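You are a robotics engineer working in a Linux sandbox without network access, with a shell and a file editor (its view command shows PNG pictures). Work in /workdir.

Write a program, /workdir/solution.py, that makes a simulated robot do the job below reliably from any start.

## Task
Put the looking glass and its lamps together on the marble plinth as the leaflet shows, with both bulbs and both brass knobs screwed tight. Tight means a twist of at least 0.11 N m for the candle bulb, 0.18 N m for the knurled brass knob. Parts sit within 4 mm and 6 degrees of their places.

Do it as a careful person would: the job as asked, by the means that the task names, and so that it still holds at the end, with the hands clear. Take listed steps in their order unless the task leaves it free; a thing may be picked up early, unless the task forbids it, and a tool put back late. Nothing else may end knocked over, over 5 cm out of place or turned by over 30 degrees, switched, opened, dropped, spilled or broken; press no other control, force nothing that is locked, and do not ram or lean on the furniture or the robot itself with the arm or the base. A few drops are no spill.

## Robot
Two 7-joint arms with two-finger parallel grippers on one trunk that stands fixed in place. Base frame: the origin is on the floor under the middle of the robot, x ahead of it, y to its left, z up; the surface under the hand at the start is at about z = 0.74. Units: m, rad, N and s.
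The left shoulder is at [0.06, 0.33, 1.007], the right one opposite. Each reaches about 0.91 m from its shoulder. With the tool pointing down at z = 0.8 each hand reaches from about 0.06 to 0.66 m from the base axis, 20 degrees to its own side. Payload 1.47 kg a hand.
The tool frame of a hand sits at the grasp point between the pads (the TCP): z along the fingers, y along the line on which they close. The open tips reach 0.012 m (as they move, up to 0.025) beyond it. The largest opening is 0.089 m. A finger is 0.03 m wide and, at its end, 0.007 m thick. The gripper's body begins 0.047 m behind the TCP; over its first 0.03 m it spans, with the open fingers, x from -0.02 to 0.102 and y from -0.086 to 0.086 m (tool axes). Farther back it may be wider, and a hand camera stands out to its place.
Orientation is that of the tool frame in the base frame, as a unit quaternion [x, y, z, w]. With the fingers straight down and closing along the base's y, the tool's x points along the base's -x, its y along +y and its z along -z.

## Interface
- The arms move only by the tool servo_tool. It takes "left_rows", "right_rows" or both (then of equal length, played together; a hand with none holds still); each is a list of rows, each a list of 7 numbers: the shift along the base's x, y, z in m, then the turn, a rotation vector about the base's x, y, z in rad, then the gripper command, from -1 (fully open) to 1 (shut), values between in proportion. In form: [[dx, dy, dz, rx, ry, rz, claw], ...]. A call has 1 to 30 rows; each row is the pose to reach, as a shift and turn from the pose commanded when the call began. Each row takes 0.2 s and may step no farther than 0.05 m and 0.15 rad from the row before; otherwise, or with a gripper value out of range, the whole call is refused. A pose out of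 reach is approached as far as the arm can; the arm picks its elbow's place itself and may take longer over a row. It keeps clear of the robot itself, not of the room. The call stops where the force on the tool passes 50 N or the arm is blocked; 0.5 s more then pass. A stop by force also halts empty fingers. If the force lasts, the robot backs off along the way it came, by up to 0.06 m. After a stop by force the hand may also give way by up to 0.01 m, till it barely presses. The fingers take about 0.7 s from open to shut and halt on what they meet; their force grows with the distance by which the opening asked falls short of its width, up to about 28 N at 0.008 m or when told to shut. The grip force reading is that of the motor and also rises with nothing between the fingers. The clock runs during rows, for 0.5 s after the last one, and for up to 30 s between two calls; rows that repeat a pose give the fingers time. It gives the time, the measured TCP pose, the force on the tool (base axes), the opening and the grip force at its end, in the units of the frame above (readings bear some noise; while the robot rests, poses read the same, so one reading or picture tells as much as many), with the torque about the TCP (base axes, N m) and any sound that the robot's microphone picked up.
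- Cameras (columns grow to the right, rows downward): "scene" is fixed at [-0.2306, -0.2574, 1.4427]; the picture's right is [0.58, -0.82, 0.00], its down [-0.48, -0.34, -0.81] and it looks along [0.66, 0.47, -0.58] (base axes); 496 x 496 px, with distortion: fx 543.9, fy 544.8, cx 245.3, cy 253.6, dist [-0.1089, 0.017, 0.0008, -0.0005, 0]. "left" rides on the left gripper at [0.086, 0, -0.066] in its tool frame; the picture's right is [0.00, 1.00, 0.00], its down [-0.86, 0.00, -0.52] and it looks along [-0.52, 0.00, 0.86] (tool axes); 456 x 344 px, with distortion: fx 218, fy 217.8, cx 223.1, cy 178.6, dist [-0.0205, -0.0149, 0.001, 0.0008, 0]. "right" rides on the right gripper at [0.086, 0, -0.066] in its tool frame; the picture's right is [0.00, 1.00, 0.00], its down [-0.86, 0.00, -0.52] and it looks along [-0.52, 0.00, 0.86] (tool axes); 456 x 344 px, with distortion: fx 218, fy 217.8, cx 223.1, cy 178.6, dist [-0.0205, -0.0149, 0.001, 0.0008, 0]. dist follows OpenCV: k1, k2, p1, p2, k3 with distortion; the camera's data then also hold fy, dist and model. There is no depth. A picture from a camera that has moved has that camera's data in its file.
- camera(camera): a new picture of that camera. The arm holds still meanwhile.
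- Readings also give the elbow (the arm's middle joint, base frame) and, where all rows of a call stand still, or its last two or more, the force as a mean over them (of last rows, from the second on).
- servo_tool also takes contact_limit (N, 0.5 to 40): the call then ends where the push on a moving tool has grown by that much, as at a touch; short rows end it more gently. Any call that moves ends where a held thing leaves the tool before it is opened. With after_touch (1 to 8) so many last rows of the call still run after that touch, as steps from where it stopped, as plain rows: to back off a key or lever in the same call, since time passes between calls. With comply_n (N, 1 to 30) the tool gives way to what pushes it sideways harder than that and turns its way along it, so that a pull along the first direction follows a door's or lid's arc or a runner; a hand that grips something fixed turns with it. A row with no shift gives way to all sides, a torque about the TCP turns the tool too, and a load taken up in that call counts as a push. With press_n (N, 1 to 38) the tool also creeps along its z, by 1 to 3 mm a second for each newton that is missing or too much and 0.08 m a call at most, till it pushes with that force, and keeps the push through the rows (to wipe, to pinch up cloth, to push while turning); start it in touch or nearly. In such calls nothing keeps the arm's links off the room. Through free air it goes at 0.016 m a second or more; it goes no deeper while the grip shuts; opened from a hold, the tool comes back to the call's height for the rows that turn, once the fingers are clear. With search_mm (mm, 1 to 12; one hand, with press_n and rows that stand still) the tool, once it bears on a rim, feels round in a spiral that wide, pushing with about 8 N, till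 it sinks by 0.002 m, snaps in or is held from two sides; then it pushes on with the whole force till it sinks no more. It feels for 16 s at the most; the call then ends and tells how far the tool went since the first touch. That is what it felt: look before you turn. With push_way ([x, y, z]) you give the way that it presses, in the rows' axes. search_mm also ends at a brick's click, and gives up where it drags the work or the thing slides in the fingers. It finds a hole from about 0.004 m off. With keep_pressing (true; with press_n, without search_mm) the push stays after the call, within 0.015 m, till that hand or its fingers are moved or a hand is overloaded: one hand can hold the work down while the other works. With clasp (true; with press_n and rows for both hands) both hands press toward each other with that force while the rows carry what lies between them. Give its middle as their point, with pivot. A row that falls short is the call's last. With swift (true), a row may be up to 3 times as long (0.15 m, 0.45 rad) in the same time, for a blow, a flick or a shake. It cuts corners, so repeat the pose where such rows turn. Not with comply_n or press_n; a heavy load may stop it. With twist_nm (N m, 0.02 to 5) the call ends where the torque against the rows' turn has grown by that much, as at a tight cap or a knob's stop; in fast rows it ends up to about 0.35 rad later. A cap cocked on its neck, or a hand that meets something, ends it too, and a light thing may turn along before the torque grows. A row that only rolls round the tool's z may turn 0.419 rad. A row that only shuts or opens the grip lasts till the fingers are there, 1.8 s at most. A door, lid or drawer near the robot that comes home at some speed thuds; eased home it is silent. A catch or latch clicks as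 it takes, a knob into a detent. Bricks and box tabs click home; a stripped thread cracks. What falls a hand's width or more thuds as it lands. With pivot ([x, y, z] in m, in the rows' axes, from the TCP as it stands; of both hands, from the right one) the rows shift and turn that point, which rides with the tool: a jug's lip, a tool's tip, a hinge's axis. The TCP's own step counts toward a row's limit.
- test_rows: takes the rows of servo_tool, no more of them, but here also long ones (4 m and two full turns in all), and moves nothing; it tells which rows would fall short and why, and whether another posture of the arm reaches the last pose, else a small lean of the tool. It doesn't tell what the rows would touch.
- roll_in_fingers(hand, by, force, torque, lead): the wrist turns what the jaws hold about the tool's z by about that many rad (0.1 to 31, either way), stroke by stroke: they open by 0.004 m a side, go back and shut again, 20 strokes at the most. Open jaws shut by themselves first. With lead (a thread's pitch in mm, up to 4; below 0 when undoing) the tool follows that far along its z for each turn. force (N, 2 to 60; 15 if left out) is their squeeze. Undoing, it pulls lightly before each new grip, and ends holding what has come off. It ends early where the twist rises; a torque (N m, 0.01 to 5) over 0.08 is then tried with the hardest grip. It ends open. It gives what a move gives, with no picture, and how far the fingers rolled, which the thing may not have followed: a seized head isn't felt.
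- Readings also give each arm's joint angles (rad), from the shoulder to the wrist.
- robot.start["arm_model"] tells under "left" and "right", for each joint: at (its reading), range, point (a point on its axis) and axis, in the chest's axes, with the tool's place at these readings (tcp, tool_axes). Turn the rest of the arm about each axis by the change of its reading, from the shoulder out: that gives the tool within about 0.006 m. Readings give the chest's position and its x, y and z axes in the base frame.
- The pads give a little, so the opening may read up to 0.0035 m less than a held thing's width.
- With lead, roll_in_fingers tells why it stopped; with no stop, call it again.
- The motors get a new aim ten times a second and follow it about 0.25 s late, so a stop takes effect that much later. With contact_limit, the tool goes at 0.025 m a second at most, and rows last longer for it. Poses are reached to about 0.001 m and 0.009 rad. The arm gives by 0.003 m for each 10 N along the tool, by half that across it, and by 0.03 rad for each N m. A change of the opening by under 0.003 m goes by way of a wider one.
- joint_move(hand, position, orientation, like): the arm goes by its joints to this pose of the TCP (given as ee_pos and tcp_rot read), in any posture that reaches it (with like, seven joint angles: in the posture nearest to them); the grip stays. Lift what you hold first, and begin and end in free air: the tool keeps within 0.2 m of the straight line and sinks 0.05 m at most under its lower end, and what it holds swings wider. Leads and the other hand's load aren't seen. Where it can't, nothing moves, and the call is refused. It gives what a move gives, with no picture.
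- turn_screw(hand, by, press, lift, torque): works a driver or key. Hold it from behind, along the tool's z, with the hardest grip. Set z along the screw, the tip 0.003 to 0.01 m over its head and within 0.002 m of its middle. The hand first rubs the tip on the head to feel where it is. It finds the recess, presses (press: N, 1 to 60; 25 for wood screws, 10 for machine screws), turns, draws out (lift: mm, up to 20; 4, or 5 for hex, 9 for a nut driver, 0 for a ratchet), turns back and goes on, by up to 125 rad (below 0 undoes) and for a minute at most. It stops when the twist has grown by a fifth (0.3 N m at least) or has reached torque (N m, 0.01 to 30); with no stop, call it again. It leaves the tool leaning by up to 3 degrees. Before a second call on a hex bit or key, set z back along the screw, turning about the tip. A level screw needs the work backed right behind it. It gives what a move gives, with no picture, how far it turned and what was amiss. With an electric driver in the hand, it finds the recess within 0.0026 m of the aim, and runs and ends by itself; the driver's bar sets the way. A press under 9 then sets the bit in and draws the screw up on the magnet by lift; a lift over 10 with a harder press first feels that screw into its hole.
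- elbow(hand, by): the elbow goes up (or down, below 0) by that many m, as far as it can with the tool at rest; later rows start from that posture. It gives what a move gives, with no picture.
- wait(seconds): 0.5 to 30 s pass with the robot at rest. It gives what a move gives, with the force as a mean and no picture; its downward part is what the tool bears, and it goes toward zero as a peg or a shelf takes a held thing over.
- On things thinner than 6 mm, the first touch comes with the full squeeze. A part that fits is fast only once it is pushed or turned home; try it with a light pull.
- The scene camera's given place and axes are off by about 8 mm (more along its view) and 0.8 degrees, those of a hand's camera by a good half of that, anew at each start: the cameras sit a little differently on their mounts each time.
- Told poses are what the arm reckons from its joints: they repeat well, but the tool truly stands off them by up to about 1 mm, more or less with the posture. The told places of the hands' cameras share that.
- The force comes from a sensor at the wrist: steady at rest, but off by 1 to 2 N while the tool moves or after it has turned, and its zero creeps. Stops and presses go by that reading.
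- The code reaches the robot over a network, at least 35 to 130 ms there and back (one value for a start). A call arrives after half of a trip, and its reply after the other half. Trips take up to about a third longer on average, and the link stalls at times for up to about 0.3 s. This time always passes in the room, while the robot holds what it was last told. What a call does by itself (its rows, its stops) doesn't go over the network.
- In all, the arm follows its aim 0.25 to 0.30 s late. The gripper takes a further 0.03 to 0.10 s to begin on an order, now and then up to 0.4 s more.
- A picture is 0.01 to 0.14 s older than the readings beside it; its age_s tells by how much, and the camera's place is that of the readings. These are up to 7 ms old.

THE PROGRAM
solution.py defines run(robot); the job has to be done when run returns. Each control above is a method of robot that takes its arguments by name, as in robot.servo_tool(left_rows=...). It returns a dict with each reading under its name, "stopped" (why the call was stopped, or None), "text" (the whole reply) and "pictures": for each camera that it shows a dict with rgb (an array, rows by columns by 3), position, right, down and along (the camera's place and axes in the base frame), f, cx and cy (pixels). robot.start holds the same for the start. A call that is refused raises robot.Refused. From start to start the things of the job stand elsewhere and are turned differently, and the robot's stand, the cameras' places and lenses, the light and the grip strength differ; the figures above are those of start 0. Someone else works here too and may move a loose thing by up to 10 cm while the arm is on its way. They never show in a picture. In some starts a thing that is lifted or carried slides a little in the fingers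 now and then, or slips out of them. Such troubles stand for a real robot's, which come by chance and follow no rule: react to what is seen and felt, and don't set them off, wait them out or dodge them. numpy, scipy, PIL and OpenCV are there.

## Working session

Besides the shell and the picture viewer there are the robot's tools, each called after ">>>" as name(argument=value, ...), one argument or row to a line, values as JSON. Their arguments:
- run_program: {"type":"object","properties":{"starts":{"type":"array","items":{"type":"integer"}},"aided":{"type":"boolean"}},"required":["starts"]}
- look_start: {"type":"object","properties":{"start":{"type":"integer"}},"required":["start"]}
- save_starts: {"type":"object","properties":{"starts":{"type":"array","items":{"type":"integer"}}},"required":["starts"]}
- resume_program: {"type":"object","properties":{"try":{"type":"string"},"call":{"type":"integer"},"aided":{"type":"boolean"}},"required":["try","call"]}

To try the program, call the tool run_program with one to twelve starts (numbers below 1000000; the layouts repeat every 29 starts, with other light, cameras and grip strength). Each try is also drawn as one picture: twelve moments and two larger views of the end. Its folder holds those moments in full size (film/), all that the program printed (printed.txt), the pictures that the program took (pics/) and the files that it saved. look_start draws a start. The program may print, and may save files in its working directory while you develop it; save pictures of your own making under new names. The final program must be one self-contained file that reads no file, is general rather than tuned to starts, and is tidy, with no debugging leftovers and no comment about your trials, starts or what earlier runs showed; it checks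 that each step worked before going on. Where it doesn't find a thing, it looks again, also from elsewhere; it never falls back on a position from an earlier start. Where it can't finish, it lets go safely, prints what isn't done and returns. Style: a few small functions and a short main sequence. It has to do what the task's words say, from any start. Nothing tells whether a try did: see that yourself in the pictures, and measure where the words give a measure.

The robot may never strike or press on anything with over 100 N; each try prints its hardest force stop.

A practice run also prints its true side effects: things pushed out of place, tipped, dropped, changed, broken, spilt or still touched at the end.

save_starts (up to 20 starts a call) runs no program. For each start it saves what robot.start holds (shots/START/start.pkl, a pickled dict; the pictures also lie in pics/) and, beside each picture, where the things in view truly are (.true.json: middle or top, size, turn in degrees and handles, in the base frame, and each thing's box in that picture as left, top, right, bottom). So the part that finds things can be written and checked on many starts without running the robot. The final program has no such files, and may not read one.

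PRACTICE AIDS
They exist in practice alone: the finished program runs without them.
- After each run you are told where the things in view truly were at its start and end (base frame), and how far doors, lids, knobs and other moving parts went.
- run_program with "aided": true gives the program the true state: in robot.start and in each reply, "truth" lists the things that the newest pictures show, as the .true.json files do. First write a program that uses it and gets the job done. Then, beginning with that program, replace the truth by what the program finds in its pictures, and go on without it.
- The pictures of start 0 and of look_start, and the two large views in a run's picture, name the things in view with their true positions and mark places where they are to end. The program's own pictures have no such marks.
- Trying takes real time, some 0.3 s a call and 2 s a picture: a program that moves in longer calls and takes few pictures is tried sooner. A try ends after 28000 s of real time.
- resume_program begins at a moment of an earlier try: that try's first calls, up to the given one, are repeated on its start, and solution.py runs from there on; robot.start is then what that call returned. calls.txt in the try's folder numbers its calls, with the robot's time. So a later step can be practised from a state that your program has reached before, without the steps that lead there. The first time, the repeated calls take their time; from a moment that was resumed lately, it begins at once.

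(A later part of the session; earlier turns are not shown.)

```bash
cd /workdir && cat src/f_task.py dev/hooks.py dev/build.sh dev/ed.py dev/off.py
```

```text
# ---------------------------------------------------------------- handling

def approach(bench, arm, part, grasp, views):
    """Lowers the open hand round a part, looking on the way. Gives the part's pose, or None if it lies otherwise."""
    kind = part.kind
    bench.use(arm).travel(shift(z=0.05) @ grasp)
    for last in (False, True):
        views.append(arm.look())
        part.pose = best_part(views, bench.felt, kind, part.place, heading(part.pose[:, 0]), [part.pose]).pose
        if likeness(views[-1:], kind, part.pose) < 0.2:
            raise Trouble(f"the {kind.name} is not where it was seen")
        if kind is POST and lean(part.pose) < 12:
            part.pose = face_groove(views, part.pose)
        ways = [(norm(gap(grasp, tool) * [25, 25, 25, 1, 1, 1]), pose, tool) for pose, tool in grasps(bench.felt, part)]
        change, pose, grasp = min(ways, key=lambda way: way[0], default=(1, None, None))
        if change > 0.3:
            return None
        if not last:
            arm.grip(kind.gape)
            arm.glide(shift(z=0.05) @ grasp)
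        if arm.glide(grasp, step=0.005, touch=6) and norm(gap(arm.pose, grasp)[:3]) > 0.004:
            raise Trouble(f"the hand met something on its way to the {kind.name}")
    return pose


def take(bench, part, views, goal):
    """Takes a part; gives the arm, where the part is to go, and whether that is the goal."""
    for _ in range(3):
        if part.kind is POST and lean(part.pose) < 12:
            part.pose = face_groove(views, part.pose)
        arm, grasp, target, final = plan(bench, part, goal)
        bench.shunned.append(grasp)
        pose = approach(bench, arm, part, grasp, views)
        if pose is not None:
            held = inv(arm.pose) @ pose
            arm.grip(0)
            if abs(arm.opening - part.kind.width) > 0.004:
                arm.grip(part.kind.gape)
                raise Trouble(f"the fingers missed the {part.kind.name}")
            arm.load = Part(part.kind, held)
            bench.loose.remove(part)
            bench.shunned[-1] = target @ inv(held)
            return arm, target, final
    raise Trouble(f"it is not clear how the {part.kind.name} lies")


def check_hold(arm):
    """Looks whether the part held has slid or swung between the pads, and notes how it is held now."""
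    views, kind, held = [arm.look()], arm.load.kind, arm.load.pose
    guesses = [shift(z=-drop) @ arm.pose @ turn(y=swing) for drop in (0, 0.005, 0.01) for swing in (0, -8, 8)]
    poses = [fit(views, kind, guess, [0, 2, 4], offset=held) @ held for guess in guesses]
    best = max(poses, key=lambda pose: likeness(views, kind, pose))
    if likeness(views, kind, best) > likeness(views, kind, arm.pose @ held) + 9.15:
        arm.load.pose = inv(arm.pose) @ best


def lower(arm, pose, start, end=-0.004, touch=3):
    """Lowers the part held from one height over a pose to another, or until it bears; gives the height reached."""
    arm.bring(shift(z=start) @ pose, step=0.008)
    arm.bring(shift(z=end) @ pose, step=0.001 if start - end < 0.045 else 0.0025, touch=touch)
    return (arm.pose @ arm.load.pose)[2, 3] - pose[2, 3]


def set_down(bench, arm, pose):
    bench.carry(arm, shift(z=0.03) @ pose)
    lower(arm, pose, 0.012, -0.01, touch=2.5)
    arm.glide(shift(z=0.001) @ arm.aim)
    bench.loose.append(Part(arm.load.kind, arm.pose @ arm.load.pose))
    arm.let_go()
    arm.glide(arm.aim @ shift(z=-0.04), step=0.01)


# ---------------------------------------------------------------- fitting

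# For each kind, over its place: the height from which it is lowered, and under which it has gone in.
ENTRY = {BULB: (0.024, 0.011), SHADE: (0.115, 0.003), POST: (0.030, 0.004),
         PANE: (0.186, 0.004), RAIL: (0.033, 0.003), KNOB: (0.016, 0.0085)}
# Thread pitch in mm, the turn from start to seat in rad, and the torque asked for in N m.
THREADS = {BULB: (2.8, 18.5, 0.16), KNOB: (1.0, 41, 0.25)}
NUDGES = [shift()] + [turn(z=a) @ shift(r) @ turn(z=-a) for r, n in ((0.0016, 6), (0.0032, 10)) for a in np.arange(n) * 360 / n]


def tip_in(arm, goal):
    """Brings a post's foot into its mortise by one corner first, then straightens it; gives the height reached."""
    def leaning(along, height, angle):
        return goal @ turn(z=45) @ shift(along, 0, MARBLE - goal[2, 3] + height) @ turn(y=angle) @ turn(z=-45)
    arm.bring(leaning(-0.003, 0.008, 8), step=0.008)
    arm.bring(leaning(-0.003, -0.004, 8), step=0.001, touch=2)
    height = (arm.aim @ arm.load.pose)[2, 3] - MARBLE
    arm.bring(leaning(0.004, height, 8), step=0.001)
    arm.bring(*[leaning(0.004, height - 0.003 * k / 8, 8 - k) for k in range(1, 9)])
    return lower(arm, goal, MARBLE - goal[2, 3] + height - 0.003, touch=6)


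def insert(bench, arm, goal):
    """Lowers the part held into its place, feeling round for it where it bears too high."""
    kind = arm.load.kind
    start, seated = ENTRY[kind]
    bench.carry(arm, shift(z=start + 0.012) @ goal)
    for nudge in NUDGES:
        height = tip_in(arm, goal @ nudge) if kind is POST else lower(arm, goal @ nudge, start)
        if height < seated:
            return
        arm.glide(shift(z=0.007) @ arm.aim, step=0.004)
        start = height + 0.005
        check_hold(arm)
    raise Trouble(f"the {kind.name} does not go into its place")


def screw(arm, kind, angle):
    """Turns what is between the fingers in by an angle, or until it is tight; gives the angle if it got tight."""
    pitch, _, torque = THREADS[kind]
    arm.load, axis, turned, tight = None, arm.aim[:2, 3], 0, False
    while turned < angle - 0.5 and not tight:
        stopped = arm.call("roll_in_fingers", hand=arm.side, by=min(angle - turned, 18), force=15, torque=torque, lead=pitch)
        arm.aim, arm.claw = arm.pose, 1 - 2 * arm.opening / FULL_OPENING
        turned += max(1, float(re.search(r"fingers rolled: (\S+)", arm.reply["text"])[1]))
        tight = "torque asked for" in (stopped or "")
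        if stopped and not tight:
            raise Trouble(stopped)
    arm.grip(kind.gape)
    return turned if tight else None


def tighten(arm, kind, angle):
    turned = screw(arm, kind, angle + 15)
    if turned is None:
        raise Trouble(f"the {kind.name} does not get tight")


def fit_part(bench, arm, goal):
    """Puts the part held in its place for good; the first knob is left a turn loose, so that the rail stays straight."""
    kind = arm.load.kind
    insert(bench, arm, goal)
    if kind is KNOB and bench.wanted.count(KNOB) == 2:
        screw(arm, kind, THREADS[kind][1] - 7)
    elif kind in THREADS:
        tighten(arm, kind, THREADS[kind][1])
    else:
        arm.glide(shift(z=0.001) @ arm.aim)
        arm.let_go()
    views = [arm.look()]
    arm.glide(shift(z=0.05) @ arm.aim, step=0.01)
    views.append(arm.look())
    confirm(views, kind, goal)
    bench.fitted.append(Part(kind, goal))
    bench.wanted.remove(kind)


def confirm(views, kind, goal):
    pose = fit(views, kind, goal, [0, 1, 2])
    if likeness(views, kind, pose) < 0.1 or norm(gap(goal, pose)[:3]) > 0.01:
        raise Trouble(f"the {kind.name} is not in its place")


def move(bench, kind, goal, near):
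    """Fits a part of this kind at the goal; with no goal, sets the one near a place down on a free spot."""
    bench.shunned = []
    for _ in range(8):
        arm, (part, views) = None, bench.locate(kind, near)
        try:
            arm, target, final = take(bench, part, views, goal)
            origin = arm.pose @ arm.load.pose
            if final:
                return fit_part(bench, arm, target)
            set_down(bench, arm, target)
            if goal is None:
                return
            near = target[:2, 3]
        except Trouble as trouble:
            print(f"Trying again: {trouble}.")
            if arm and arm.load:
                set_down(bench, arm, origin)
    raise Trouble(f"the {kind.name} could not be fitted")


def clear_the_way(bench, coming):
    """Moves off those parts that the hand could hardly get at once the coming one is fitted."""
    def trouble(part, standing):
        solids = np.vstack([other.cloud for other in standing])
        return min((bench.crowding(tool, part.kind.gape, solids) for _, tool in grasps(bench.felt, part)), default=0)
    for part in list(bench.loose):
        if part.kind is not coming.kind and trouble(part, bench.fitted + [coming]) > trouble(part, bench.fitted[:1]) + 1.5:
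            move(bench, part.kind, None, part.place)


def tighten_first_knob(bench):
    arm, knob = bench.use(bench.fitter), next(part for part in bench.fitted if part.kind is KNOB)
    grasp = knob.pose @ shift(z=KNOB.hold + 0.001) @ DOWN
    arm.travel(shift(z=0.04) @ grasp)
    views = [arm.look()]
    arm.glide(grasp, step=0.005, touch=6)
    pose = fit(views + [arm.look()], KNOB, shift(z=0.001) @ knob.pose, [0, 1])
    arm.glide(pose @ shift(z=KNOB.hold) @ DOWN)
    tighten(arm, KNOB, 7)


# Each part in the leaflet's order, with its place along the plinth and the height of its foot over the marble.
STEPS = [(BULB, -0.135, 0.013), (BULB, 0.135, 0.013), (SHADE, -0.135, 0.003), (SHADE, 0.135, 0.003),
         (POST, -0.075, -0.022), (POST, 0.075, -0.022), (PANE, 0, 0), (RAIL, 0, 0.152),
         (KNOB, -0.075, 0.168), (KNOB, 0.075, 0.168)]


def run(robot):
    bench = Bench(robot)
    try:
        for arm in bench.arms:
            arm.travel(shift(*arm.aim[:2, 3], max(arm.aim[2, 3], TRAVEL_HEIGHT)) @ DOWN)
        bench.explore()
        for kind, along, height in STEPS:
            goal = bench.plinth @ shift(0, along, height) @ turn(z=90 - 90 * np.sign(along))
            clear_the_way(bench, Part(kind, goal))
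            move(bench, kind, goal, goal[:2, 3])
        tighten_first_knob(bench)
        print("The looking glass and its lamps are put together.")
    except Trouble as trouble:
        print(f"Stopped: {trouble}. Not fitted: {', '.join(kind.name for kind in bench.wanted) or 'nothing'}.")
    for arm in bench.arms:
        arm.park()


# ================================================================ DEV HOOKS
import sys as _sys, pickle as _pk, time as _time, traceback as _tb, os as _os
np.set_printoptions(precision=4, suppress=True, linewidth=220)
cv2.setNumThreads(1)
_S = dict(truth=[], n=0, t=0, calls=0, troubles=0, cap=3900, log=None)
def _log(*a): print(f"[{_S['t']:.0f}|c{_S['calls']}|v{_S['n']}]", *a, file=_S['log'])
def _mid(kind, pose):
    P = kind.points; return apply(pose, (P.min(0) + P.max(0)) / 2)
def _cmp(kind, pose):
    c = _mid(kind, pose); T = [t for t in _S['truth'] if t['name'].endswith(kind.name) and 'centre' in t]
    s = f"{kind.name}@{c.round(4)} lean {lean(pose):.1f}"
    if not T: return s
    t = min(T, key=lambda t: norm(t['centre'] - c))
    return s + f" ERR {((c - t['centre']) * 1000).round(1)} true tilt {t.get('tilt')}" + (f" yaw {heading(pose[:,0]):.1f}/{t.get('yaw')}" if kind not in ROUND else '')
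def _wrap(owner, name, after=None, before=None):
    f = owner[name] if isinstance(owner, dict) else getattr(owner, name)
    def g(*a, **k):
        b = before(*a, **k) if before else None
        r = f(*a, **k)
        if after: after(r, b, *a, **k)
        return r
    if isinstance(owner, dict): owner[name] = g
    else: setattr(owner, name, g)
class _Cut(Exception): pass
class _Robot:
    def __init__(s, r): s.r = r; s.start = r.start; s.Refused = r.Refused
    def __getattr__(s, n):
        def f(**k):
            _S['calls'] += 1
            if _time.time() - _S['t0'] > _S['cap'] or _S['troubles'] > 9: raise _Cut()
            try: r = getattr(s.r, n)(**k)
            except s.r.Refused as e: _log('REFUSED', n, str(k)[:300], e); raise
            if n == 'camera': _S['truth'] = r.get('truth') or []; _S['pic'] = r['pictures'][k['camera']]
            else:
                _S['t'] = r['t']; h = k.get('hand') or ('left' if 'left_rows' in k else 'right' if 'right_rows' in k else None)
                if h: print(_S['calls'], n, h, r['t'], r[h+'_ee_pos'], 'F', r[h+'_force'], 'M', r[h+'_moment'], 'w', r[h+'_gripper_width'], r[h+'_finger_force'], 'q', r[h+'_joint angles'], 'el', r[h+'_elbow'], r['stopped'] or '', file=_S['raw'])
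                extra = [x for x in r['text'].split('\n') if not x.startswith(('t:', 'left_', 'right_', 'chest')) and 'joints allow' not in x and "row's line" not in x]
                if extra: _log('   ', n, h, extra)
            return r
        return f
def _look(v, b, arm):
    tag = [f.name for f in _tb.extract_stack() if f.name not in ('g', '_look', '<listcomp>')][-2:]
    _pk.dump(dict(n=_S['n'], call=_S['calls'], t=_S['t'], tag='/'.join(tag), hand=arm.side, T=arm.pose, w=arm.opening, mount=arm.mount, white=arm.white, truth=_S['truth'],
                  load=arm.load and (arm.load.kind.name, arm.load.pose), pic={**{k: x for k, x in _S['pic'].items() if k != 'rgb'}, 'png': cv2.imencode('.png', _S['pic']['rgb'])[1]}), _S['views']); _S['views'].flush(); _S['n'] += 1
def _state(b): _pk.dump(dict(n=_S['n'], felt=b.felt, clutter=b.clutter, plinth=b.plinth, loose=[(p.kind.name, p.pose, p.score) for p in b.loose], fitted=[(p.kind.name, p.pose) for p in b.fitted]), _S['states']); _S['states'].flush()
_G = globals()
_wrap(Arm, 'look', _look)
_wrap(Bench, 'notice', lambda r, old, b, *a: ([_log('  found', f'{p.score:.2f}', _cmp(p.kind, p.pose)) for p in b.loose if p not in old], _state(b)), lambda b, *a: list(b.loose))
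_wrap(Bench, 'survey', before=lambda *a: _log('SURVEY'))
_wrap(_G, 'calibrate', lambda r, b, views, p: _log('calib', views[0].arm.side, r[:3, 3], f'{heading(r[:,0]):.2f}', f'like {likeness(views, PLINTH, r):.2f}'))
_wrap(_G, 'move', before=lambda b, k, g, n: _log('== MOVE', k.name, None if g is None else g[:3, 3], f'real {_time.time()-_S["t0"]:.0f} cpu {_time.process_time():.0f}'))
_wrap(_G, 'plan', lambda r, _, b, part, goal: _log('  plan', r[0].side, f'pick yaw {heading(r[1][:,0]):.0f} tilt {lean(r[1]@DOWN):.0f} c {b.crowding(r[1], part.kind.gape, b.solids(part)):.1f} ->', r[2][:3, 3], f'lean {lean(r[2]):.0f}', 'FINAL' if r[3] else ''))
_wrap(_G, 'approach', lambda r, _, b, arm, part, g, views: _log('  approach', 'REPLAN' if r is None else '', _cmp(part.kind, part.pose), 'like', [round(float(likeness([v], part.kind, part.pose)), 2) for v in views[-2:]]))
_wrap(_G, 'check_hold', lambda r, old, arm, *a: _log('  hold', 'SLID %s' % (gap(old, arm.load.pose) * 1000).round(1) if old is not arm.load.pose else '', _cmp(arm.load.kind, arm.pose @ arm.load.pose), 'w', arm.opening), lambda arm, *a: arm.load.pose)
_wrap(_G, 'lower', lambda r, _, arm, *a, **k: _log(f'  lower -> {r*1000:.1f}', arm.reply[arm.side + '_force']))
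_wrap(_G, 'screw', lambda r, z, arm, *a: _log('  screw ->', r, f'dz {(arm.pose[2,3]-z)*1000:.1f}'), lambda arm, *a: arm.pose[2, 3])
def _conf(views, kind, goal):
    p = fit(views, kind, goal, [0, 1, 2]); _log('  confirm', f'{likeness(views, kind, p):.2f}', (gap(goal, p)[:3] * 1000).round(1), 'goal', _cmp(kind, goal))
_wrap(_G, 'confirm', before=_conf)
_wrap(_G, 'take', lambda r, *a: (r[0].look(), _log('  gripped', _cmp(r[0].load.kind, r[0].pose @ r[0].load.pose), r[0].opening)))
_oi = Trouble.__init__
Trouble.__init__ = lambda s, *a: (_oi(s, *a), _log('TROUBLE', *a), _S.update(troubles=_S['troubles'] + 1))[0]
_run = run
def run(robot):
    _S.update(log=open('log.txt', 'w', buffering=1), raw=open('raw.txt', 'w', buffering=1), views=open('views.pkl', 'wb'), states=open('states.pkl', 'wb'), t0=_time.time())
    _sys.stdout = _S['log']
    try: _run(_Robot(robot))
    except _Cut: _log('CUT')
    except BaseException: _log(_tb.format_exc()); raise
    _log('END', f'real {_time.time()-_S["t0"]:.0f} cpu {_time.process_time():.0f}')
cd /workdir; cat src/*.py > solution.py; [ "$1" = final ] || cat dev/hooks.py >> solution.py; [ -n "$2" ] && cat $2 >> solution.py; python -m py_compile solution.py; wc -l solution.py
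import re
def sub(f,a,b,n=1):
    p='/workdir/src/'+[x for x in __import__('os').listdir('/workdir/src') if x.startswith(f+'_')][0]; s=open(p).read()
    assert a in s,('missing',f,a[:60]); open(p,'w').write(s.replace(a,b) if n==0 else s.replace(a,b,n))
def fn(f,name,new):
    """replace a function or method"""
    p='/workdir/src/'+[x for x in __import__('os').listdir('/workdir/src') if x.startswith(f+'_')][0]; s=open(p).read()
    m=re.search(r'^( *)def '+name+r'\(.*\n(?:\n*\1 .*\n)*',s,re.M); assert m,name
    open(p,'w').write(s[:m.start()]+(new.strip('\n')+'\n' if new else '')+(s[m.end():] if new else s[m.end():].lstrip('\n')))
import sys,glob,pickle,time,types
import numpy as np
np.set_printoptions(precision=3,suppress=True,linewidth=200)
exec(compile(''.join(open(f).read() for f in sorted(glob.glob('/workdir/src/*.py'))),'src','exec'))
from PIL import Image
MOUNT0=shift(0.0863,0,-0.066)@turn(y=-31.13)@turn(z=90)
def load(s):
    D=pickle.load(open(f'/workdir/runs/017_start{s}/survey.pkl' if isinstance(s,int) else s,'rb'))
    A={h:types.SimpleNamespace(side=h,mount=MOUNT0.copy(),white=None,load=None) for h in('left','right')}; V=[]
    for h in A:
        S=[l for l in D['log'] if l['hand']==h and l['tag']=='survey']
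        if S: l=S[4+(h=='right')]; a=A[h]; a.pose=l['T']; a.opening=l['w']; View(a,l['pic'])
    for l in D['log']:
        a=A[l['hand']]; a.pose=l['T']; a.opening=l['w']; v=View(a,l['pic']); v.rgb=l['pic']['rgb']; v.tag=l['tag']; v.truth=l['truth']; V.append(v)
    return A,V
def truths(V):
    T={}
    for v in V:
        for t in v.truth:
            if 'foot_top_z' in t: T[t['name'],round(t['centre'][0],3),round(t['centre'][1],3)]=t
    return list(T.values())
PAL=np.array([(0,110,0),(90,90,160),(200,200,200),(255,255,200),(255,100,255),(200,160,100),(255,220,0),(200,50,0),(0,255,255),(0,0,0)],np.uint8)
def sheet(ims,cols,out='/workdir/v/a.jpg'):
    h=max(i.shape[0] for i in ims)+3; w=max(i.shape[1] for i in ims)+3; M=np.zeros((-(-len(ims)//cols)*h,cols*w,3),np.uint8)
    for k,i in enumerate(ims): M[k//cols*h:k//cols*h+i.shape[0],k%cols*w:k%cols*w+i.shape[1]]=i
    Image.fromarray(M).save(out,quality=92)
def crop(v,kind,pose,size=300,img=None,pad=1.3,dots=True):
    _,px,_,_=outline(v,kind,pose)[:4]; c=(px.min(0)+px.max(0))/2; k=size/(np.ptp(px,axis=0).max()*pad+6); M=np.array([[k,0,size/2-k*c[0]],[0,k,size/2-k*c[1]]])
    im=cv2.warpAffine(((v.rgb/255.)**.7*255).astype(np.uint8) if img is None else img,M,(size,size),flags=cv2.INTER_CUBIC)
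    for p in (px@M[:,:2].T+M[:,2])[:9999*dots]: cv2.circle(im,tuple((p*16).astype(int)),12,(0,255,255),-1,cv2.LINE_AA,4)
    return im
KIND={k.name:k for k in (PLINTH,BULB,SHADE,POST,PANE,RAIL,KNOB)}
def mid(kind,pose):
    P=np.vstack(kind.pieces); return apply(pose,(P.min(0)+P.max(0))/2)
def stream(f):
    f=open(f,'rb')
    while True:
        try: yield pickle.load(f)
        except (EOFError,pickle.UnpicklingError): return
class Run:
    def __init__(s,r,st):
        s.dir=f'/workdir/runs/{r:03d}_start{st}'; s.L=list(stream(s.dir+'/views.pkl')); s.c={}
        s.A={h:types.SimpleNamespace(side=h,mount=[l for l in s.L if l['hand']==h][-1]['mount'],white=[l for l in s.L if l['hand']==h][-1]['white']) for h in {l['hand'] for l in s.L}}
    def __getitem__(s,i):
        if isinstance(i,slice): return [s[j] for j in range(*i.indices(len(s.L)))]
        if i not in s.c:
            l=s.L[i]; a=s.A[l['hand']]; a.pose=l['T']; a.opening=l["w"]; a.load=l["load"]; pic=dict(l['pic'],rgb=cv2.imdecode(l['pic']['png'],1)); v=View(a,pic); v.rgb=pic['rgb']; v.tag=l['tag']; v.truth=l['truth']; v.n=i; v.w=l['w']
            v.load=l['load'] and Part(KIND[l['load'][0]],l['load'][1]); s.c[i]=v
        return s.c[i]
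    def state(s,n):
        S=[x for x in stream(s.dir+'/states.pkl') if x['n']<=n][-1]; return S
    def bench(s,n,st=0):
        S=s.state(n); b=Bench(types.SimpleNamespace(start=pickle.load(open(f'/workdir/shots/{st}/start.pkl','rb'))))
        b.felt,b.clutter,b.plinth=S['felt'],S['clutter'],S['plinth']; b.loose=[Part(KIND[k],p,sc) for k,p,sc in S['loose']]; b.fitted=[Part(KIND[k],p) for k,p in S['fitted']]
        for p in b.fitted[1:]: b.wanted.remove(p.kind)
        return b
def true_of(v,kind,pose):
    T=[t for t in v.truth if t['name'].endswith(kind.name) and 'centre' in t]; c=mid(kind,pose)
    return min(T,key=lambda t:norm(t['centre']-c)) if T else None
def full(v,parts=(),k=1,labels=False):
    im=PAL[np.where(v.colours>0,np.log2(np.maximum(v.colours,1)),9).astype(int)] if labels else ((v.rgb/255.)**.7*255).astype(np.uint8)
    im=cv2.resize(im,None,fx=k,fy=k,interpolation=cv2.INTER_CUBIC)
    for p in parts:
        for q in outline(v,p.kind,p.pose)[1][::2]: cv2.circle(im,tuple((((q+.5)*k-.5)*16).astype(int)),10,(0,255,255),-1,cv2.LINE_AA,4)
    cv2.putText(im,str(getattr(v,'n','')),(3,12),0,.45,(255,255,0)); return im
```

```bash
cd /workdir && grep -v "  found" runs/022_start6/log.txt | cut -c1-210 | head -150
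```

```text
[47|c34|v10] calib left [0.4648 0.2183 0.778 ] 0.05 like 0.72
[89|c65|v20] calib right [0.465  0.2186 0.778 ] -0.03 like 0.77
[89|c65|v20] SURVEY
[149|c93|v28] calib left [0.4648 0.2185 0.778 ] 0.08 like 0.70
[149|c93|v28] == MOVE bulb [0.465  0.0835 0.791 ] real 197 cpu 24
[168|c107|v32]   plan left pick yaw -90 tilt 0 c 0.1 -> [0.465  0.0835 0.791 ] lean 0 FINAL
[195|c118|v34]   approach  bulb@[ 0.464  -0.0262  0.794 ] lean 0.0 ERR [-0.   0.8  0. ] true tilt 0 like [0.75, 0.67]
[197|c121|v35]   gripped bulb@[ 0.4639 -0.0262  0.794 ] lean 0.1 ERR [-0.1  0.8  0. ] true tilt 0 0.034
[206|c126|v36]   hold  bulb@[0.4657 0.0832 0.873 ] lean 0.2 ERR [-0.3  0.2 -0. ] true tilt 0 w 0.034
[210|c128|v36]   lower -> 12.4 [0.0, 0.7, -0.5]
[212|c131|v37]   hold  bulb@[0.4648 0.0831 0.8569] lean 0.2 ERR [-0.2  0.1 -0.1] true tilt 0 w 0.034
[215|c133|v37]   lower -> 14.0 [-0.4, 0.5, 0.3]
[218|c136|v38]   hold  bulb@[0.4666 0.083  0.8579] lean 0.2 ERR [-0.4  0.  -0.1] true tilt 0 w 0.034
[221|c138|v38]   lower -> 13.3 [-0.6, 0.0, 0.3]
[223|c141|v39]   hold  bulb@[0.4659 0.0845 0.8572] lean 0.2 ERR [-0.1 -0.5  0.2] true tilt 0 w 0.034
[228|c143|v39]   lower -> 7.8 [0.3, -0.2, 0.0]
[292|c144|v39]     roll_in_fingers left ['fingers rolled: 17.994', 'strokes: 7']
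[306|c145|v39]     roll_in_fingers left ['fingers rolled: 0.524', 'strokes: 2', 'stopped: the twist at the wrist rose to the torque asked for']
[307|c146|v39]   screw -> 18.994 dz -6.4
[311|c151|v41]   confirm 0.65 [-0.4  1.3 -0.9] goal bulb@[0.465  0.0835 0.837 ] lean 0.0 ERR [ 0.  -0.5  0. ] true tilt 0
[311|c151|v41] == MOVE knob None real 437 cpu 35
[331|c166|v45]   plan left pick yaw 90 tilt 0 c 1.1 -> [ 0.52  -0.1    0.748] lean 0 
[358|c177|v47]   approach  knob@[0.4458 0.4288 0.7627] lean 0.0 ERR [-0.2 -0.2  0.7] true tilt 0 like [0.69, 0.7]
[361|c180|v48]   gripped knob@[0.4458 0.4288 0.7627] lean 0.0 ERR [-0.2 -0.2  0.7] true tilt 0 0.0259
[371|c185|v49]   hold  knob@[ 0.5202 -0.0995  0.793 ] lean 0.2 ERR [-0.8  0.5 -0. ] true tilt 2 w 0.0259
[376|c187|v49]   lower -> 0.5 [0.6, 0.2, 0.2]
[381|c191|v49] == MOVE bulb [0.4647 0.3535 0.791 ] real 526 cpu 49
[404|c206|v53]   plan left pick yaw -85 tilt 30 c 2.8 -> [0.32  0.11  0.748] lean 0 
[432|c218|v55]   approach  bulb@[ 0.3201 -0.1987  0.7577] lean 76.9 ERR [0.1 0.3 1.7] true tilt 78 like [0.77, 0.76]
[435|c221|v56]   gripped bulb@[ 0.3202 -0.1987  0.758 ] lean 77.0 ERR [ 0.2 -0.7  1. ] true tilt 78 0.034
[446|c227|v57]   hold  bulb@[0.3196 0.1099 0.8239] lean 0.1 ERR [ 0.6  1.9 -0.1] true tilt 2 w 0.034
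[451|c229|v57]   lower -> -0.3 [0.1, 0.1, 0.3]
[475|c248|v61]   plan left pick yaw 60 tilt 0 c 0.2 -> [0.4647 0.3535 0.791 ] lean 0 FINAL
[505|c259|v63]   approach  bulb@[0.3224 0.1086 0.794 ] lean 0.0 ERR [ 0.4 -0.4  0. ] true tilt 0 like [0.81, 0.74]
[508|c262|v64]   gripped bulb@[0.3224 0.1086 0.794 ] lean 0.0 ERR [ 0.4 -0.4  0. ] true tilt 0 0.034
[517|c267|v65]   hold  bulb@[0.4644 0.3535 0.8733] lean 0.2 ERR [-0.6  0.5  0.3] true tilt 1 w 0.034
[522|c269|v65]   lower -> 12.5 [-0.3, -0.8, -0.8]
[524|c272|v66]   hold  bulb@[0.4645 0.3532 0.8565] lean 0.3 ERR [-0.5  0.2 -0.5] true tilt 1 w 0.034
[527|c274|v66]   lower -> 14.1 [-0.4, -0.9, -0.3]
[530|c277|v67]   hold  bulb@[0.466  0.3536 0.8579] lean 0.3 ERR [ 0.  -0.4 -0.1] true tilt 1 w 0.034
[533|c279|v67]   lower -> 14.8 [-0.5, -0.7, 0.3]
[535|c282|v68]   hold  bulb@[0.4655 0.3553 0.8591] lean 0.2 ERR [-0.5  0.3  0.1] true tilt 1 w 0.034
[539|c284|v68]   lower -> 14.9 [0.2, -0.7, 0.2]
[541|c287|v69]   hold  bulb@[0.464  0.3542 0.8592] lean 0.2 ERR [0.  0.2 0.2] true tilt 1 w 0.034
[544|c289|v69]   lower -> 13.2 [0.5, -0.8, 0.5]
[547|c292|v70]   hold  bulb@[0.4628 0.3533 0.8572] lean 0.3 ERR [-0.2 -0.7  0.2] true tilt 1 w 0.034
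[551|c294|v70]   lower -> 7.9 [0.2, 0.2, 0.3]
[617|c295|v70]     roll_in_fingers left ['fingers rolled: 17.994', 'strokes: 7']
[639|c296|v70]     roll_in_fingers left ['fingers rolled: 0.524', 'strokes: 2', 'stopped: the twist at the wrist rose to the torque asked for']
[640|c297|v70]   screw -> 18.994 dz -6.5
[644|c302|v72]   confirm 0.36 [-0.7 -0.9 -0.6] goal bulb@[0.4647 0.3535 0.837 ] lean 0.0 ERR [0.7 1.5 0. ] true tilt 0
[644|c302|v72] == MOVE shade [0.465  0.0835 0.781 ] real 852 cpu 73
[664|c317|v76]   plan left pick yaw -60 tilt 0 c 0.2 -> [0.465  0.0835 0.781 ] lean 0 FINAL
[687|c328|v78]   approach  shade@[0.2637 0.0273 0.8055] lean 0.0 ERR [-0.3  0.3  0.5] true tilt 0 like [0.68, 0.75]
[690|c331|v79]   gripped shade@[0.2636 0.0273 0.8056] lean 0.0 ERR [-0.4  0.3 -0.4] true tilt 0 0.0527
[698|c336|v80]   hold  shade@[0.4651 0.0831 0.9653] lean 0.3 ERR [-0.9  1.1  4.3] true tilt 1 w 0.0527
[709|c339|v80]   lower -> 13.9 [0.0, -0.2, 0.2]
[711|c342|v81]   hold  shade@[0.4653 0.0832 0.8592] lean 0.3 ERR [-1.7  1.2  4.2] true tilt 1 w 0.0527
[715|c344|v81]   lower -> 14.0 [-0.1, -0.3, -0.1]
[717|c347|v82]   hold  shade@[0.4668 0.0824 0.8593] lean 0.3 ERR [-1.2  0.4  4.3] true tilt 1 w 0.0527
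[720|c349|v82]   lower -> 14.0 [0.0, 0.0, 0.6]
[722|c352|v83]   hold  shade@[0.4666 0.0838 0.8591] lean 0.3 ERR [-0.4  0.8  4.1] true tilt 1 w 0.0527
[728|c354|v83]   lower -> 4.6 [-0.8, 0.6, 0.5]
[730|c357|v84]   hold  shade@[0.4647 0.0846 0.8501] lean 0.3 ERR [-0.3  0.6  4.1] true tilt 0 w 0.0527
[733|c359|v84]   lower -> 4.4 [0.1, -0.3, 0.4]
[735|c362|v85]   hold  shade@[0.4638 0.0841 0.8502] lean 0.3 ERR [-0.2  1.1  4.2] true tilt 0 w 0.0527
[739|c364|v85]   lower -> 4.8 [0.6, 0.4, 0.5]
[741|c367|v86]   hold  shade@[0.4636 0.0829 0.8503] lean 0.0 ERR [-0.4  0.9  4.3] true tilt 0 w 0.0527
[744|c369|v86]   lower -> 4.9 [0.3, 1.8, -0.5]
[747|c372|v87]   hold  shade@[0.4652 0.082  0.8504] lean 0.2 ERR [ 0.2 -0.   4.4] true tilt 1 w 0.0527
[750|c374|v87]   lower -> 5.5 [-0.7, 0.8, -0.1]
[752|c377|v88]   hold  shade@[0.4686 0.0816 0.8514] lean 0.2 ERR [ 0.6 -0.4  4.4] true tilt 2 w 0.0527
[755|c379|v88]   lower -> 5.5 [-0.4, -0.1, 0.3]
[757|c382|v89]   hold  shade@[0.4687 0.0837 0.8506] lean 0.1 ERR [ 0.7 -0.3  4.6] true tilt 2 w 0.0527
[761|c384|v89]   lower -> 5.6 [-0.3, -1.0, 0.5]
[763|c387|v90]   hold  shade@[0.4676 0.0857 0.8509] lean 0.1 ERR [0.6 0.7 4.9] true tilt 2 w 0.0527
[766|c389|v90]   lower -> 4.7 [-0.7, -1.4, 0.1]
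[768|c392|v91]   hold  shade@[0.466  0.0864 0.8502] lean 0.2 ERR [0.  0.4 4.2] true tilt 1 w 0.0527
[772|c394|v91]   lower -> 4.5 [0.6, -0.1, 0.1]
[774|c397|v92]   hold  shade@[0.4639 0.0866 0.8503] lean 0.1 ERR [-0.1  0.6  4.3] true tilt 0 w 0.0527
[778|c399|v92]   lower -> 4.4 [0.6, 0.2, 0.3]
[780|c402|v93]   hold  shade@[0.4624 0.0844 0.85  ] lean 0.0 ERR [-0.6  0.4  5. ] true tilt 0 w 0.0527
[784|c404|v93]   lower -> 4.7 [0.8, 0.6, 0.6]
[786|c407|v94]   hold  shade@[0.4622 0.0832 0.8504] lean 0.4 ERR [-0.8  1.2  4.4] true tilt 0 w 0.0527
[789|c409|v94]   lower -> 4.8 [1.0, 1.8, 0.3]
[791|c412|v95]   hold  shade@[0.4635 0.0817 0.8504] lean 0.3 ERR [-0.5  0.7  4.4] true tilt 0 w 0.0527
[795|c414|v95]   lower -> 5.2 [1.5, 2.4, 0.3]
[797|c417|v96]   hold  shade@[0.4644 0.0806 0.8508] lean 0.4 ERR [-0.6  0.6  4.8] true tilt 1 w 0.0527
[800|c419|v96]   lower -> 10.0 [0.6, 0.9, -0.5]
[802|c422|v97]   hold  shade@[0.4665 0.0801 0.8557] lean 0.3 ERR [0.5 0.1 4.7] true tilt 2 w 0.0527
[802|c422|v97] TROUBLE the shade does not go into its place
Trying again: the shade does not go into its place.
[809|c427|v98]   hold  shade@[0.2639 0.0273 0.8357] lean 0.3 ERR [0.9 0.3 4.7] true tilt 2 w 0.0527
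[813|c429|v98]   lower -> 5.2 [-0.4, 0.2, 0.2]
[839|c448|v102]   plan left pick yaw 105 tilt 0 c 0.2 -> [0.465  0.0835 0.781 ] lean 0 FINAL
[860|c459|v104]   approach  shade@[0.2631 0.0294 0.8055] lean 0.0 ERR [0.1 0.4 0.5] true tilt 0 like [0.71, 0.7]
[863|c462|v105]   gripped shade@[0.2631 0.0294 0.8056] lean 0.0 ERR [ 0.1  0.4 -0.4] true tilt 0 0.0536
[870|c467|v106]   hold  shade@[0.465  0.0837 0.9657] lean 0.2 ERR [0.  0.7 0.7] true tilt 0 w 0.0536
[882|c470|v106]   lower -> 0.1 [0.1, 0.2, 0.2]
[890|c478|v108]   confirm 0.71 [ 0.4 -0.3  0.4] goal shade@[0.465  0.0835 0.8385] lean 0.0 ERR [0.  0.5 0.5] true tilt 0
[890|c478|v108] == MOVE shade [0.4647 0.3535 0.781 ] real 1203 cpu 94
[912|c493|v112]   plan right pick yaw -81 tilt 30 c 0.1 -> [ 0.43  -0.12   0.748] lean 0 
[939|c504|v114]   approach  shade@[ 0.4084 -0.2723  0.7678] lean 90.2 ERR [-0.6 -0.3  1.8] true tilt 90 like [0.81, 0.87]
[942|c507|v115]   gripped shade@[ 0.4083 -0.2723  0.7678] lean 89.7 ERR [ 0.3 -0.3  0.8] true tilt 90 0.0527
[954|c512|v116]   hold  shade@[ 0.4302 -0.1197  0.836 ] lean 0.1 ERR [ 0.2 -1.7 -0. ] true tilt 0 w 0.0527
[959|c514|v116]   lower -> -0.2 [0.5, 0.0, 0.3]
[988|c534|v120]   plan left pick yaw 0 tilt 0 c 0.1 -> [0.4647 0.3535 0.781 ] lean 0 FINAL
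[1008|c545|v122]   approach  shade@[ 0.4306 -0.1186  0.8055] lean 0.0 ERR [-0.4  0.4  0.5] true tilt 0 like [0.71, 0.71]
[1011|c548|v123]   gripped shade@[ 0.4306 -0.1186  0.8055] lean 0.0 ERR [-0.4  0.4 -0.5] true tilt 0 0.0527
[1019|c553|v124]   hold  shade@[0.465  0.3535 0.9658] lean 0.2 ERR [ 0.   0.5 -0.2] true tilt 0 w 0.0527
[1031|c556|v124]   lower -> 0.1 [-0.5, -0.4, -0.6]
[1038|c564|v126]   confirm 0.76 [-0.8 -0.7  0.1] goal shade@[0.4647 0.3535 0.8385] lean 0.0 ERR [0.7 0.5 0.5] true tilt 0
[1038|c564|v126] == MOVE post [0.465  0.1435 0.756 ] real 1368 cpu 110
[1058|c579|v130]   plan left pick yaw 180 tilt 30 c 0.5 -> [0.32  0.44  0.748] lean 0 
[1084|c590|v132]   approach  post@[0.3747 0.4978 0.7575] lean 90.0 ERR [-0.3 -0.2 -0.5] true tilt 90 yaw -89.3/-90.0 like [0.82, 0.87]
[1087|c593|v133]   gripped post@[0.3746 0.4978 0.7574] lean 90.0 ERR [-0.4 -0.2 -0.6] true tilt 90 yaw 0.1/-90.0 0.02
[1098|c598|v134]   hold  post@[0.3196 0.4402 0.878 ] lean 0.0 ERR [-0.4  1.2  0. ] true tilt 0 yaw 105.1/15.0 w 0.02
[1103|c600|v134]   lower -> 0.3 [0.0, 0.1, 0.4]
[1128|c620|v138]   plan left pick yaw -173 tilt 0 c 0.1 -> [0.465  0.1435 0.756 ] lean 0 FINAL
[1148|c631|v140]   approach  post@[0.3211 0.4391 0.848 ] lean 0.0 ERR [0.1 0.1 0. ] true tilt 0 yaw 100.1/15.0 like [0.44, 0.47]
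[1151|c634|v141]   gripped post@[0.3211 0.4392 0.8481] lean 0.0 ERR [0.1 0.2 0.1] true tilt 0 yaw 100.1/9.0 0.0203
[1162|c639|v142]   hold  post@[0.4653 0.1436 0.8984] lean 0.1 ERR [-0.7 -0.4  0.4] true tilt 0 yaw -179.8/89.0 w 0.0203
[1177|c645|v142]   lower -> 0.1 [-0.7, 0.0, 0.2]
[1184|c653|v144]   confirm 0.49 [-0.2  5.7 -3. ] goal post@[0.465  0.1435 0.856 ] lean 0.0 ERR [-0.  -0.5  0. ] true tilt 0 yaw -179.9/90.0
[1184|c653|v144] == MOVE post [0.4647 0.2935 0.756 ] real 1535 cpu 128
[1204|c668|v148]   plan left pick yaw -180 tilt 30 c 0.5 -> [0.3   0.55  0.748] lean 0 
[1230|c679|v150]   approach  post@[0.3749 0.568  0.7576] lean 90.1 ERR [-0.1  0.  -0.4] true tilt 90 yaw -92.3/-90.0 like [0.88, 0.87]
[1232|c682|v151]   gripped post@[0.3749 0.568  0.7574] lean 90.1 ERR [-0.1 -1.  -0.6] true tilt 90 yaw -179.9/-90.0 0.02
[1244|c687|v152]   hold  post@[0.3004 0.5502 0.8777] lean 0.0 ERR [ 0.4  1.2 -0.3] true tilt 0 yaw 90.2/0.0 w 0.02
[1249|c689|v152]   lower -> 0.5 [0.2, 0.1, 0.2]
[1274|c709|v156]   plan left pick yaw -0 tilt 0 c 0.1 -> [0.4647 0.2935 0.756 ] lean 0 FINAL
[1292|c720|v158]   approach  post@[0.2999 0.5497 0.848 ] lean 0.0 ERR [-0.1 -0.3  0. ] true tilt 0 yaw 89.1/0.0 like [0.67, 0.7]
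[1295|c723|v159]   gripped post@[0.2999 0.5497 0.848 ] lean 0.0 ERR [-0.1 -0.3  0. ] true tilt 0 yaw 89.1/0.0 0.02
[1304|c728|v160]   hold  post@[0.4649 0.293  0.8979] lean 0.1 ERR [-0.1  0.  -0.1] true tilt 0 yaw 0.2/-89.0 w 0.02
[1319|c734|v160]   lower -> 0.3 [-0.3, 0.2, 0.6]
[1326|c742|v162]   confirm 0.56 [-0.7  1.1 -1.9] goal post@[0.4647 0.2935 0.856 ] lean 0.0 ERR [0.7 1.5 0. ] true tilt 0 yaw 0.1/-90.0
[1326|c742|v162] == MOVE pane [0.4648 0.2185 0.778 ] real 1691 cpu 144
[1345|c757|v166]   plan left pick yaw 90 tilt 0 c 0.1 -> [0.4648 0.2185 0.778 ] lean 0 FINAL
[1361|c768|v168]   approach  pane@[0.5348 0.5033 0.823 ] lean 0.0 ERR [-0.2  0.3  0. ] true tilt 0 yaw 90.2/-90.0 like [0.65, 0.58]
[1364|c771|v169]   gripped pane@[0.5348 0.5033 0.823 ] lean 0.0 ERR [-0.2  0.3  0. ] true tilt 0 yaw 90.1/-90.0 0.0059
[1373|c776|v170]   hold  pane@[0.4652 0.2187 1.0515] lean 0.0 ERR [ 0.2 -0.3  0.5] true tilt 0 yaw -89.8/90.0 w 0.0059
[1391|c780|v170]   lower -> 0.2 [-0.6, -0.2, -2.0]
[1398|c788|v172]   confirm 0.66 [-0.9  0.5 -3. ] goal pane@[0.4648 0.2185 0.853 ] lean 0.0 ERR [0.8 0.5 0. ] true tilt 0 yaw -89.9/90.0
[1398|c788|v172] == MOVE rail [0.4648 0.2185 0.93  ] real 1782 cpu 148
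[1418|c803|v176]   plan right pick yaw 77 tilt 0 c 0.1 -> [0.3   0.17  0.748] lean 0 
[1440|c815|v178]   approach  rail@[0.2538 0.211  0.756 ] lean 0.0 ERR [-0.2 -1.   0. ] true tilt 0 yaw 77.1/77.0 like [0.88, 0.87]
[1442|c818|v179]   gripped rail@[0.2538 0.2111 0.756 ] lean 0.2 ERR [-0.2 -0.9 -0. ] true tilt 1 yaw 77.1/77.0 0.0239
[1451|c823|v180]   hold  rail@[0.3005 0.1704 0.7862] lean 0.0 ERR [-1.5  0.4  0.2] true tilt 1 yaw 0.2/0.0 w 0.0239
[1456|c825|v180]   lower -> 0.1 [-0.1, -0.4, 0.1]
[1484|c844|v184]   plan left pick yaw -180 tilt 0 c 0.1 -> [0.4648 0.2185 0.93  ] lean 0 FINAL
```

```bash
cd /workdir && grep -v "  found" runs/022_start6/log.txt | cut -c1-200 | sed -n '151,175p'; python - <<'E'
import re,glob
for f in sorted(glob.glob('/workdir/runs/02[12]_start*/log.txt')):
    prev=None
    for l in open(f):
        if ' gripped ' in l: g=l; prev='g'
        elif ' hold ' in l and prev=='g':
            prev='h'
            m=lambda s: re.search(r'(\w+)@.*ERR (\[.*?\]) true tilt (\S+)',s)
            a,b=m(g),m(l)
            if a and b: print(f.split('/')[-2],l.split(']')[0],a[1],a[2],a[3],'->',b[2],b[3],l.split()[-1])
E
```

```text
[1504|c855|v186]   approach  rail@[0.3018 0.1707 0.756 ] lean 0.0 ERR [-0.2  0.7  0. ] true tilt 0 yaw 0.2/0.0 like [0.69, 0.7]
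[1507|c858|v187]   gripped rail@[0.3018 0.1709 0.7553] lean 0.1 ERR [-0.2  0.9 -0.7] true tilt 0 yaw -179.8/0.0 0.0239
[1514|c863|v188]   hold  rail@[0.4654 0.2186 0.9833] lean 0.2 ERR [-0.6  0.6 -1.7] true tilt 0 yaw -90.2/90.0 w 0.0239
[1525|c866|v188]   lower -> -1.3 [0.6, 0.2, 0.4]
[1532|c874|v190]   confirm 0.86 [ 0.5 -0.2  0.5] goal rail@[0.4648 0.2185 0.938 ] lean 0.0 ERR [-1.2  0.5  0. ] true tilt 0 yaw -89.9/90.0
[1532|c874|v190] == MOVE knob [0.465  0.1435 0.946 ] real 1916 cpu 153
[1549|c888|v194]   plan left pick yaw -0 tilt 15 c 2.2 -> [0.3    0.55   0.7559] lean 72 
[1570|c898|v196]   approach  knob@[0.6231 0.2132 0.7547] lean 108.1 ERR [-0.9  0.2 -0.3] true tilt 111 like [0.78, 0.75]
[1573|c901|v197]   gripped knob@[0.6233 0.2132 0.7548] lean 108.1 ERR [-0.7  1.2 -0.2] true tilt 111 0.0256
[1582|c906|v198]   hold  knob@[0.2864 0.55   0.791 ] lean 72.1 ERR [-4.6 -0.   2. ] true tilt 78 w 0.0256
[1586|c908|v198]   lower -> 2.2 [0.3, 0.2, -0.1]
[1612|c927|v202]   plan left pick yaw 177 tilt 15 c 0.1 -> [0.39  0.52  0.748] lean 0 
[1636|c938|v204]   approach  knob@[0.292  0.5492 0.7601] lean 71.4 ERR [-0.   0.2  0.1] true tilt 73 like [0.64, 0.8]
[1638|c941|v205]   gripped knob@[0.2919 0.5492 0.7601] lean 71.4 ERR [-0.1 -0.8  0.1] true tilt 74 0.0256
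[1650|c946|v206]   hold  knob@[0.3898 0.5196 0.7931] lean 0.1 ERR [ 2.8 -0.4  3.1] true tilt 4 w 0.0256
[1655|c948|v206]   lower -> 3.7 [-0.2, 0.0, -0.5]
[1659|c952|v206] TROUBLE the way up is out of reach
Stopped: the way up is out of reach. Not fitted: knob, knob.
[1659|c952|v206] TROUBLE the way up is out of reach
[1659|c952|v206] Traceback (most recent call last):
  File "solution.py", line 1084, in run
    try: _run(_Robot(robot))
         ~~~~^^^^^^^^^^^^^^^
  File "solution.py", line 1015, in run
    arm.park()
022_start1 [195|c126|v36 bulb [ 0.1 -0.8  0. ] 0 -> [-0.9 -1.4  0.4] 0 0.0339
022_start1 [339|c170|v46 bulb [0.6 1.6 0.2] 1 -> [-1.   0.6  0.1] 1 0.0339
022_start1 [406|c211|v54 bulb [ 0.2 -0.8  0.1] 0 -> [-0.2 -0.3  0.4] 1 0.0344
022_start1 [564|c257|v64 shade [ 0.2 -0.4  0.2] 0 -> [-0.1 -1.4 -0.1] 0 0.0536
022_start1 [636|c302|v74 shade [-0.6 -0.1 -0.3] 0 -> [ 0.7 -1.  -0.4] 0 0.0536
022_start1 [764|c373|v90 post [ 0.1  0.6 -0.5] 90 -> [-1.3 -0.2 -1.6] 1 0.02
022_start10 [209|c126|v36 bulb [0.7 1.  0.2] 0 -> [-0.5 -0.1  0. ] 1 0.0345
022_start10 [276|c166|v44 bulb [-0.2 -0.2  0.1] 0 -> [ 0.4  0.1 -0.1] 0 0.034
022_start18 [195|c124|v36 bulb [-1.4 -0.9  0. ] 0 -> [-1.1 -0.8  0. ] 0 0.0339
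022_start18 [337|c168|v46 bulb [-1.  -0.9  0.2] 0 -> [-0.1 -0.7  0. ] 0 0.0344
022_start18 [477|c210|v56 shade [-1.5 -1.  -0.4] 0 -> [ 0.1 -0.6 -0.1] 0 0.0536
022_start18 [542|c255|v66 shade [-1.1 -0.5 -0.4] 0 -> [-0.4 -1.3 -0.1] 0 0.0536
022_start18 [627|c300|v76 post [ 0.  -0.7 -0.3] 90 -> [-0.5 -0.8 -0.3] 0 0.02
022_start18 [686|c341|v84 post [-0.2 -0.7  0. ] 0 -> [-1.  -1.1  0.7] 0 0.02
022_start18 [773|c389|v94 post [ 0.3 -1.7  0.2] 90 -> [ 0.6 -0.7  0.1] 0 0.02
022_start21 [197|c123|v36 bulb [1.6 0.  0.2] 0 -> [-0.6  0.9  0.2] 1 0.0343
022_start21 [337|c165|v46 bulb [ 1.  -0.1  1.6] 61 -> [-0.1  0.9  0.1] 0 0.0343
022_start21 [406|c206|v54 bulb [1.3 0.3 0.1] 0 -> [-0.2  0.7  0.1] 0 0.0343
022_start21 [582|c276|v69 shade [ 0.4  0.4 -0.3] 0 -> [ 0.3  0.4 -0.2] 0 0.054
022_start21 [653|c321|v79 shade [ 0.3  0.  -0.3] 0 -> [ 0.2 -0.1 -0.3] 0 0.054
022_start21 [731|c367|v89 post [ 0.  -0.3 -0.6] 90 -> [ 0.6 -1.3 -0.2] 0 0.02
022_start21 [789|c408|v97 post [0.7 0.3 0. ] 0 -> [ 0.9 -0.2  0.8] 0 0.02
022_start21 [874|c458|v107 post [ 0.5  0.2 -0.4] 90 -> [ 0.3 -0.2 -0.1] 90 0.02
022_start21 [946|c499|v115 post [ 0.4  0.4 -0.3] 90 -> [-0.1 -0.8  0.2] 0 0.02
022_start25 [213|c128|v36 bulb [ 0.3  0.2 -0. ] 0 -> [0.5 0.2 0.2] 0 0.0344
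022_start25 [357|c172|v46 bulb [-0.  -0.1  0. ] 0 -> [0.4 0.2 0.2] 0 0.0344
022_start25 [506|c216|v56 shade [ 0.1  0.3 -0.4] 0 -> [ 0.2 -0.1 -0.1] 0 0.0541
022_start25 [588|c261|v66 knob [0.3 0.5 0.6] 0 -> [ 0.2 -0.9  0.2] 0 0.0256
022_start25 [657|c301|v74 shade [ 0.3 -1.9  0.9] 90 -> [-1.1  1.1 -1.6] 180 0.0528
022_start25 [728|c342|v82 shade [ 0.3  0.3 -0.5] 180 -> [ 0.9 -0.2 -0.5] 180 0.0541
022_start25 [811|c388|v92 post [-0.3  0.1 -0.8] 90 -> [ 0.1 -1.1  0.1] 1 0.02
022_start25 [877|c429|v100 post [ 0.1  0.3 -0. ] 0 -> [ 0.8 -0.   0.1] 0 0.02
022_start25 [967|c479|v110 post [ 0.1  0.4 -0.5] 90 -> [0.5 0.  0. ] 90 0.02
022_start3 [199|c124|v36 bulb [0.5 0.2 0.1] 0 -> [-0.3  0.9  0.5] 0 0.0345
022_start3 [353|c170|v46 bulb [-2.3 -1.4  1.2] 95 -> [ 0.5 -0.1  0.3] 92 0.0341
022_start3 [428|c211|v54 bulb [-1.5 -0.4  0.8] 106 -> [-0.7  1.7  0.6] 0 0.0345
022_start3 [497|c252|v62 bulb [-0.7  0.5 -0. ] 0 -> [-0.8  0.9 -0.6] 0 0.0345
022_start3 [648|c297|v72 shade [ 0.6 -0.3 -0.4] 0 -> [-0.9 -0.4 -0.4] 0 0.0536
022_start3 [714|c338|v80 shade [-0.3  0.8 -0.4] 0 -> [-0.9  0.2 19. ] 0 0.0532
022_start3 [876|c469|v106 shade [ 0.9  1.  -0.6] 0 -> [-1.5  0.8 -0.3] 0 0.0532
022_start3 [966|c526|v118 shade [0.4 1.8 2.4] 90 -> [-1.5 -0.2 -1.6] 1 0.0528
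022_start5 [196|c126|v36 bulb [0.2 1.6 0.2] 0 -> [-0.5  0.9 -0.2] 0 0.0343
022_start5 [373|c190|v50 bulb [-0.   0.4  0.8] 95 -> [ 0.1 -1.1 -0.2] 1 0.0341
022_start5 [445|c231|v58 bulb [-0.  -0.2  0.4] 1 -> [-0.5  0.5  0.4] 1 0.0343
022_start5 [591|c275|v68 shade [-0.4  1.   0.5] 0 -> [-0.5  0.3 -0.1] 0 0.054
022_start5 [663|c320|v78 knob [-0.6  0.1  0.6] 0 -> [-0.6  0.7  0.3] 0 0.0257
022_start5 [724|c361|v86 shade [ 0.1  0.9 -0.3] 0 -> [-0.8  0.7  0.4] 0 0.0535
022_start5 [1199|c626|v149 post [-0.9 -0.3  1.7] 90 -> [0.5 1.7 2.2] 90 0.0199
022_start6 [206|c126|v36 bulb [-0.1  0.8  0. ] 0 -> [-0.3  0.2 -0. ] 0 0.034
022_start6 [371|c185|v49 knob [-0.2 -0.2  0.7] 0 -> [-0.8  0.5 -0. ] 2 0.0259
022_start6 [446|c227|v57 bulb [ 0.2 -0.7  1. ] 78 -> [ 0.6  1.9 -0.1] 2 0.034
022_start6 [517|c267|v65 bulb [ 0.4 -0.4  0. ] 0 -> [-0.6  0.5  0.3] 1 0.034
022_start6 [698|c336|v80 shade [-0.4  0.3 -0.4] 0 -> [-0.9  1.1  4.3] 1 0.0527
022_start6 [870|c467|v106 shade [ 0.1  0.4 -0.4] 0 -> [0.  0.7 0.7] 0 0.0536
022_start6 [954|c512|v116 shade [ 0.3 -0.3  0.8] 90 -> [ 0.2 -1.7 -0. ] 0 0.0527
022_start6 [1019|c553|v124 shade [-0.4  0.4 -0.5] 0 -> [ 0.   0.5 -0.2] 0 0.0527
022_start6 [1098|c598|v134 post [-0.4 -0.2 -0.6] 90 -> [-0.4  1.2  0. ] 0 0.02
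022_start6 [1162|c639|v142 post [0.1 0.2 0.1] 0 -> [-0.7 -0.4  0.4] 0 0.0203
022_start6 [1244|c687|v152 post [-0.1 -1.  -0.6] 90 -> [ 0.4  1.2 -0.3] 0 0.02
022_start6 [1304|c728|v160 post [-0.1 -0.3  0. ] 0 -> [-0.1  0.  -0.1] 0 0.02
022_start6 [1373|c776|v170 pane [-0.2  0.3  0. ] 0 -> [ 0.2 -0.3  0.5] 0 0.0059
022_start6 [1451|c823|v180 rail [-0.2 -0.9 -0. ] 1 -> [-1.5  0.4  0.2] 1 0.0239
022_start6 [1514|c863|v188 rail [-0.2  0.9 -0.7] 0 -> [-0.6  0.6 -1.7] 0 0.0239
022_start6 [1582|c906|v198 knob [-0.7  1.2 -0.2] 111 -> [-4.6 -0.   2. ] 78 0.0256
022_start6 [1650|c946|v206 knob [-0.1 -0.8  0.1] 74 -> [ 2.8 -0.4  3.1] 4 0.0256
```

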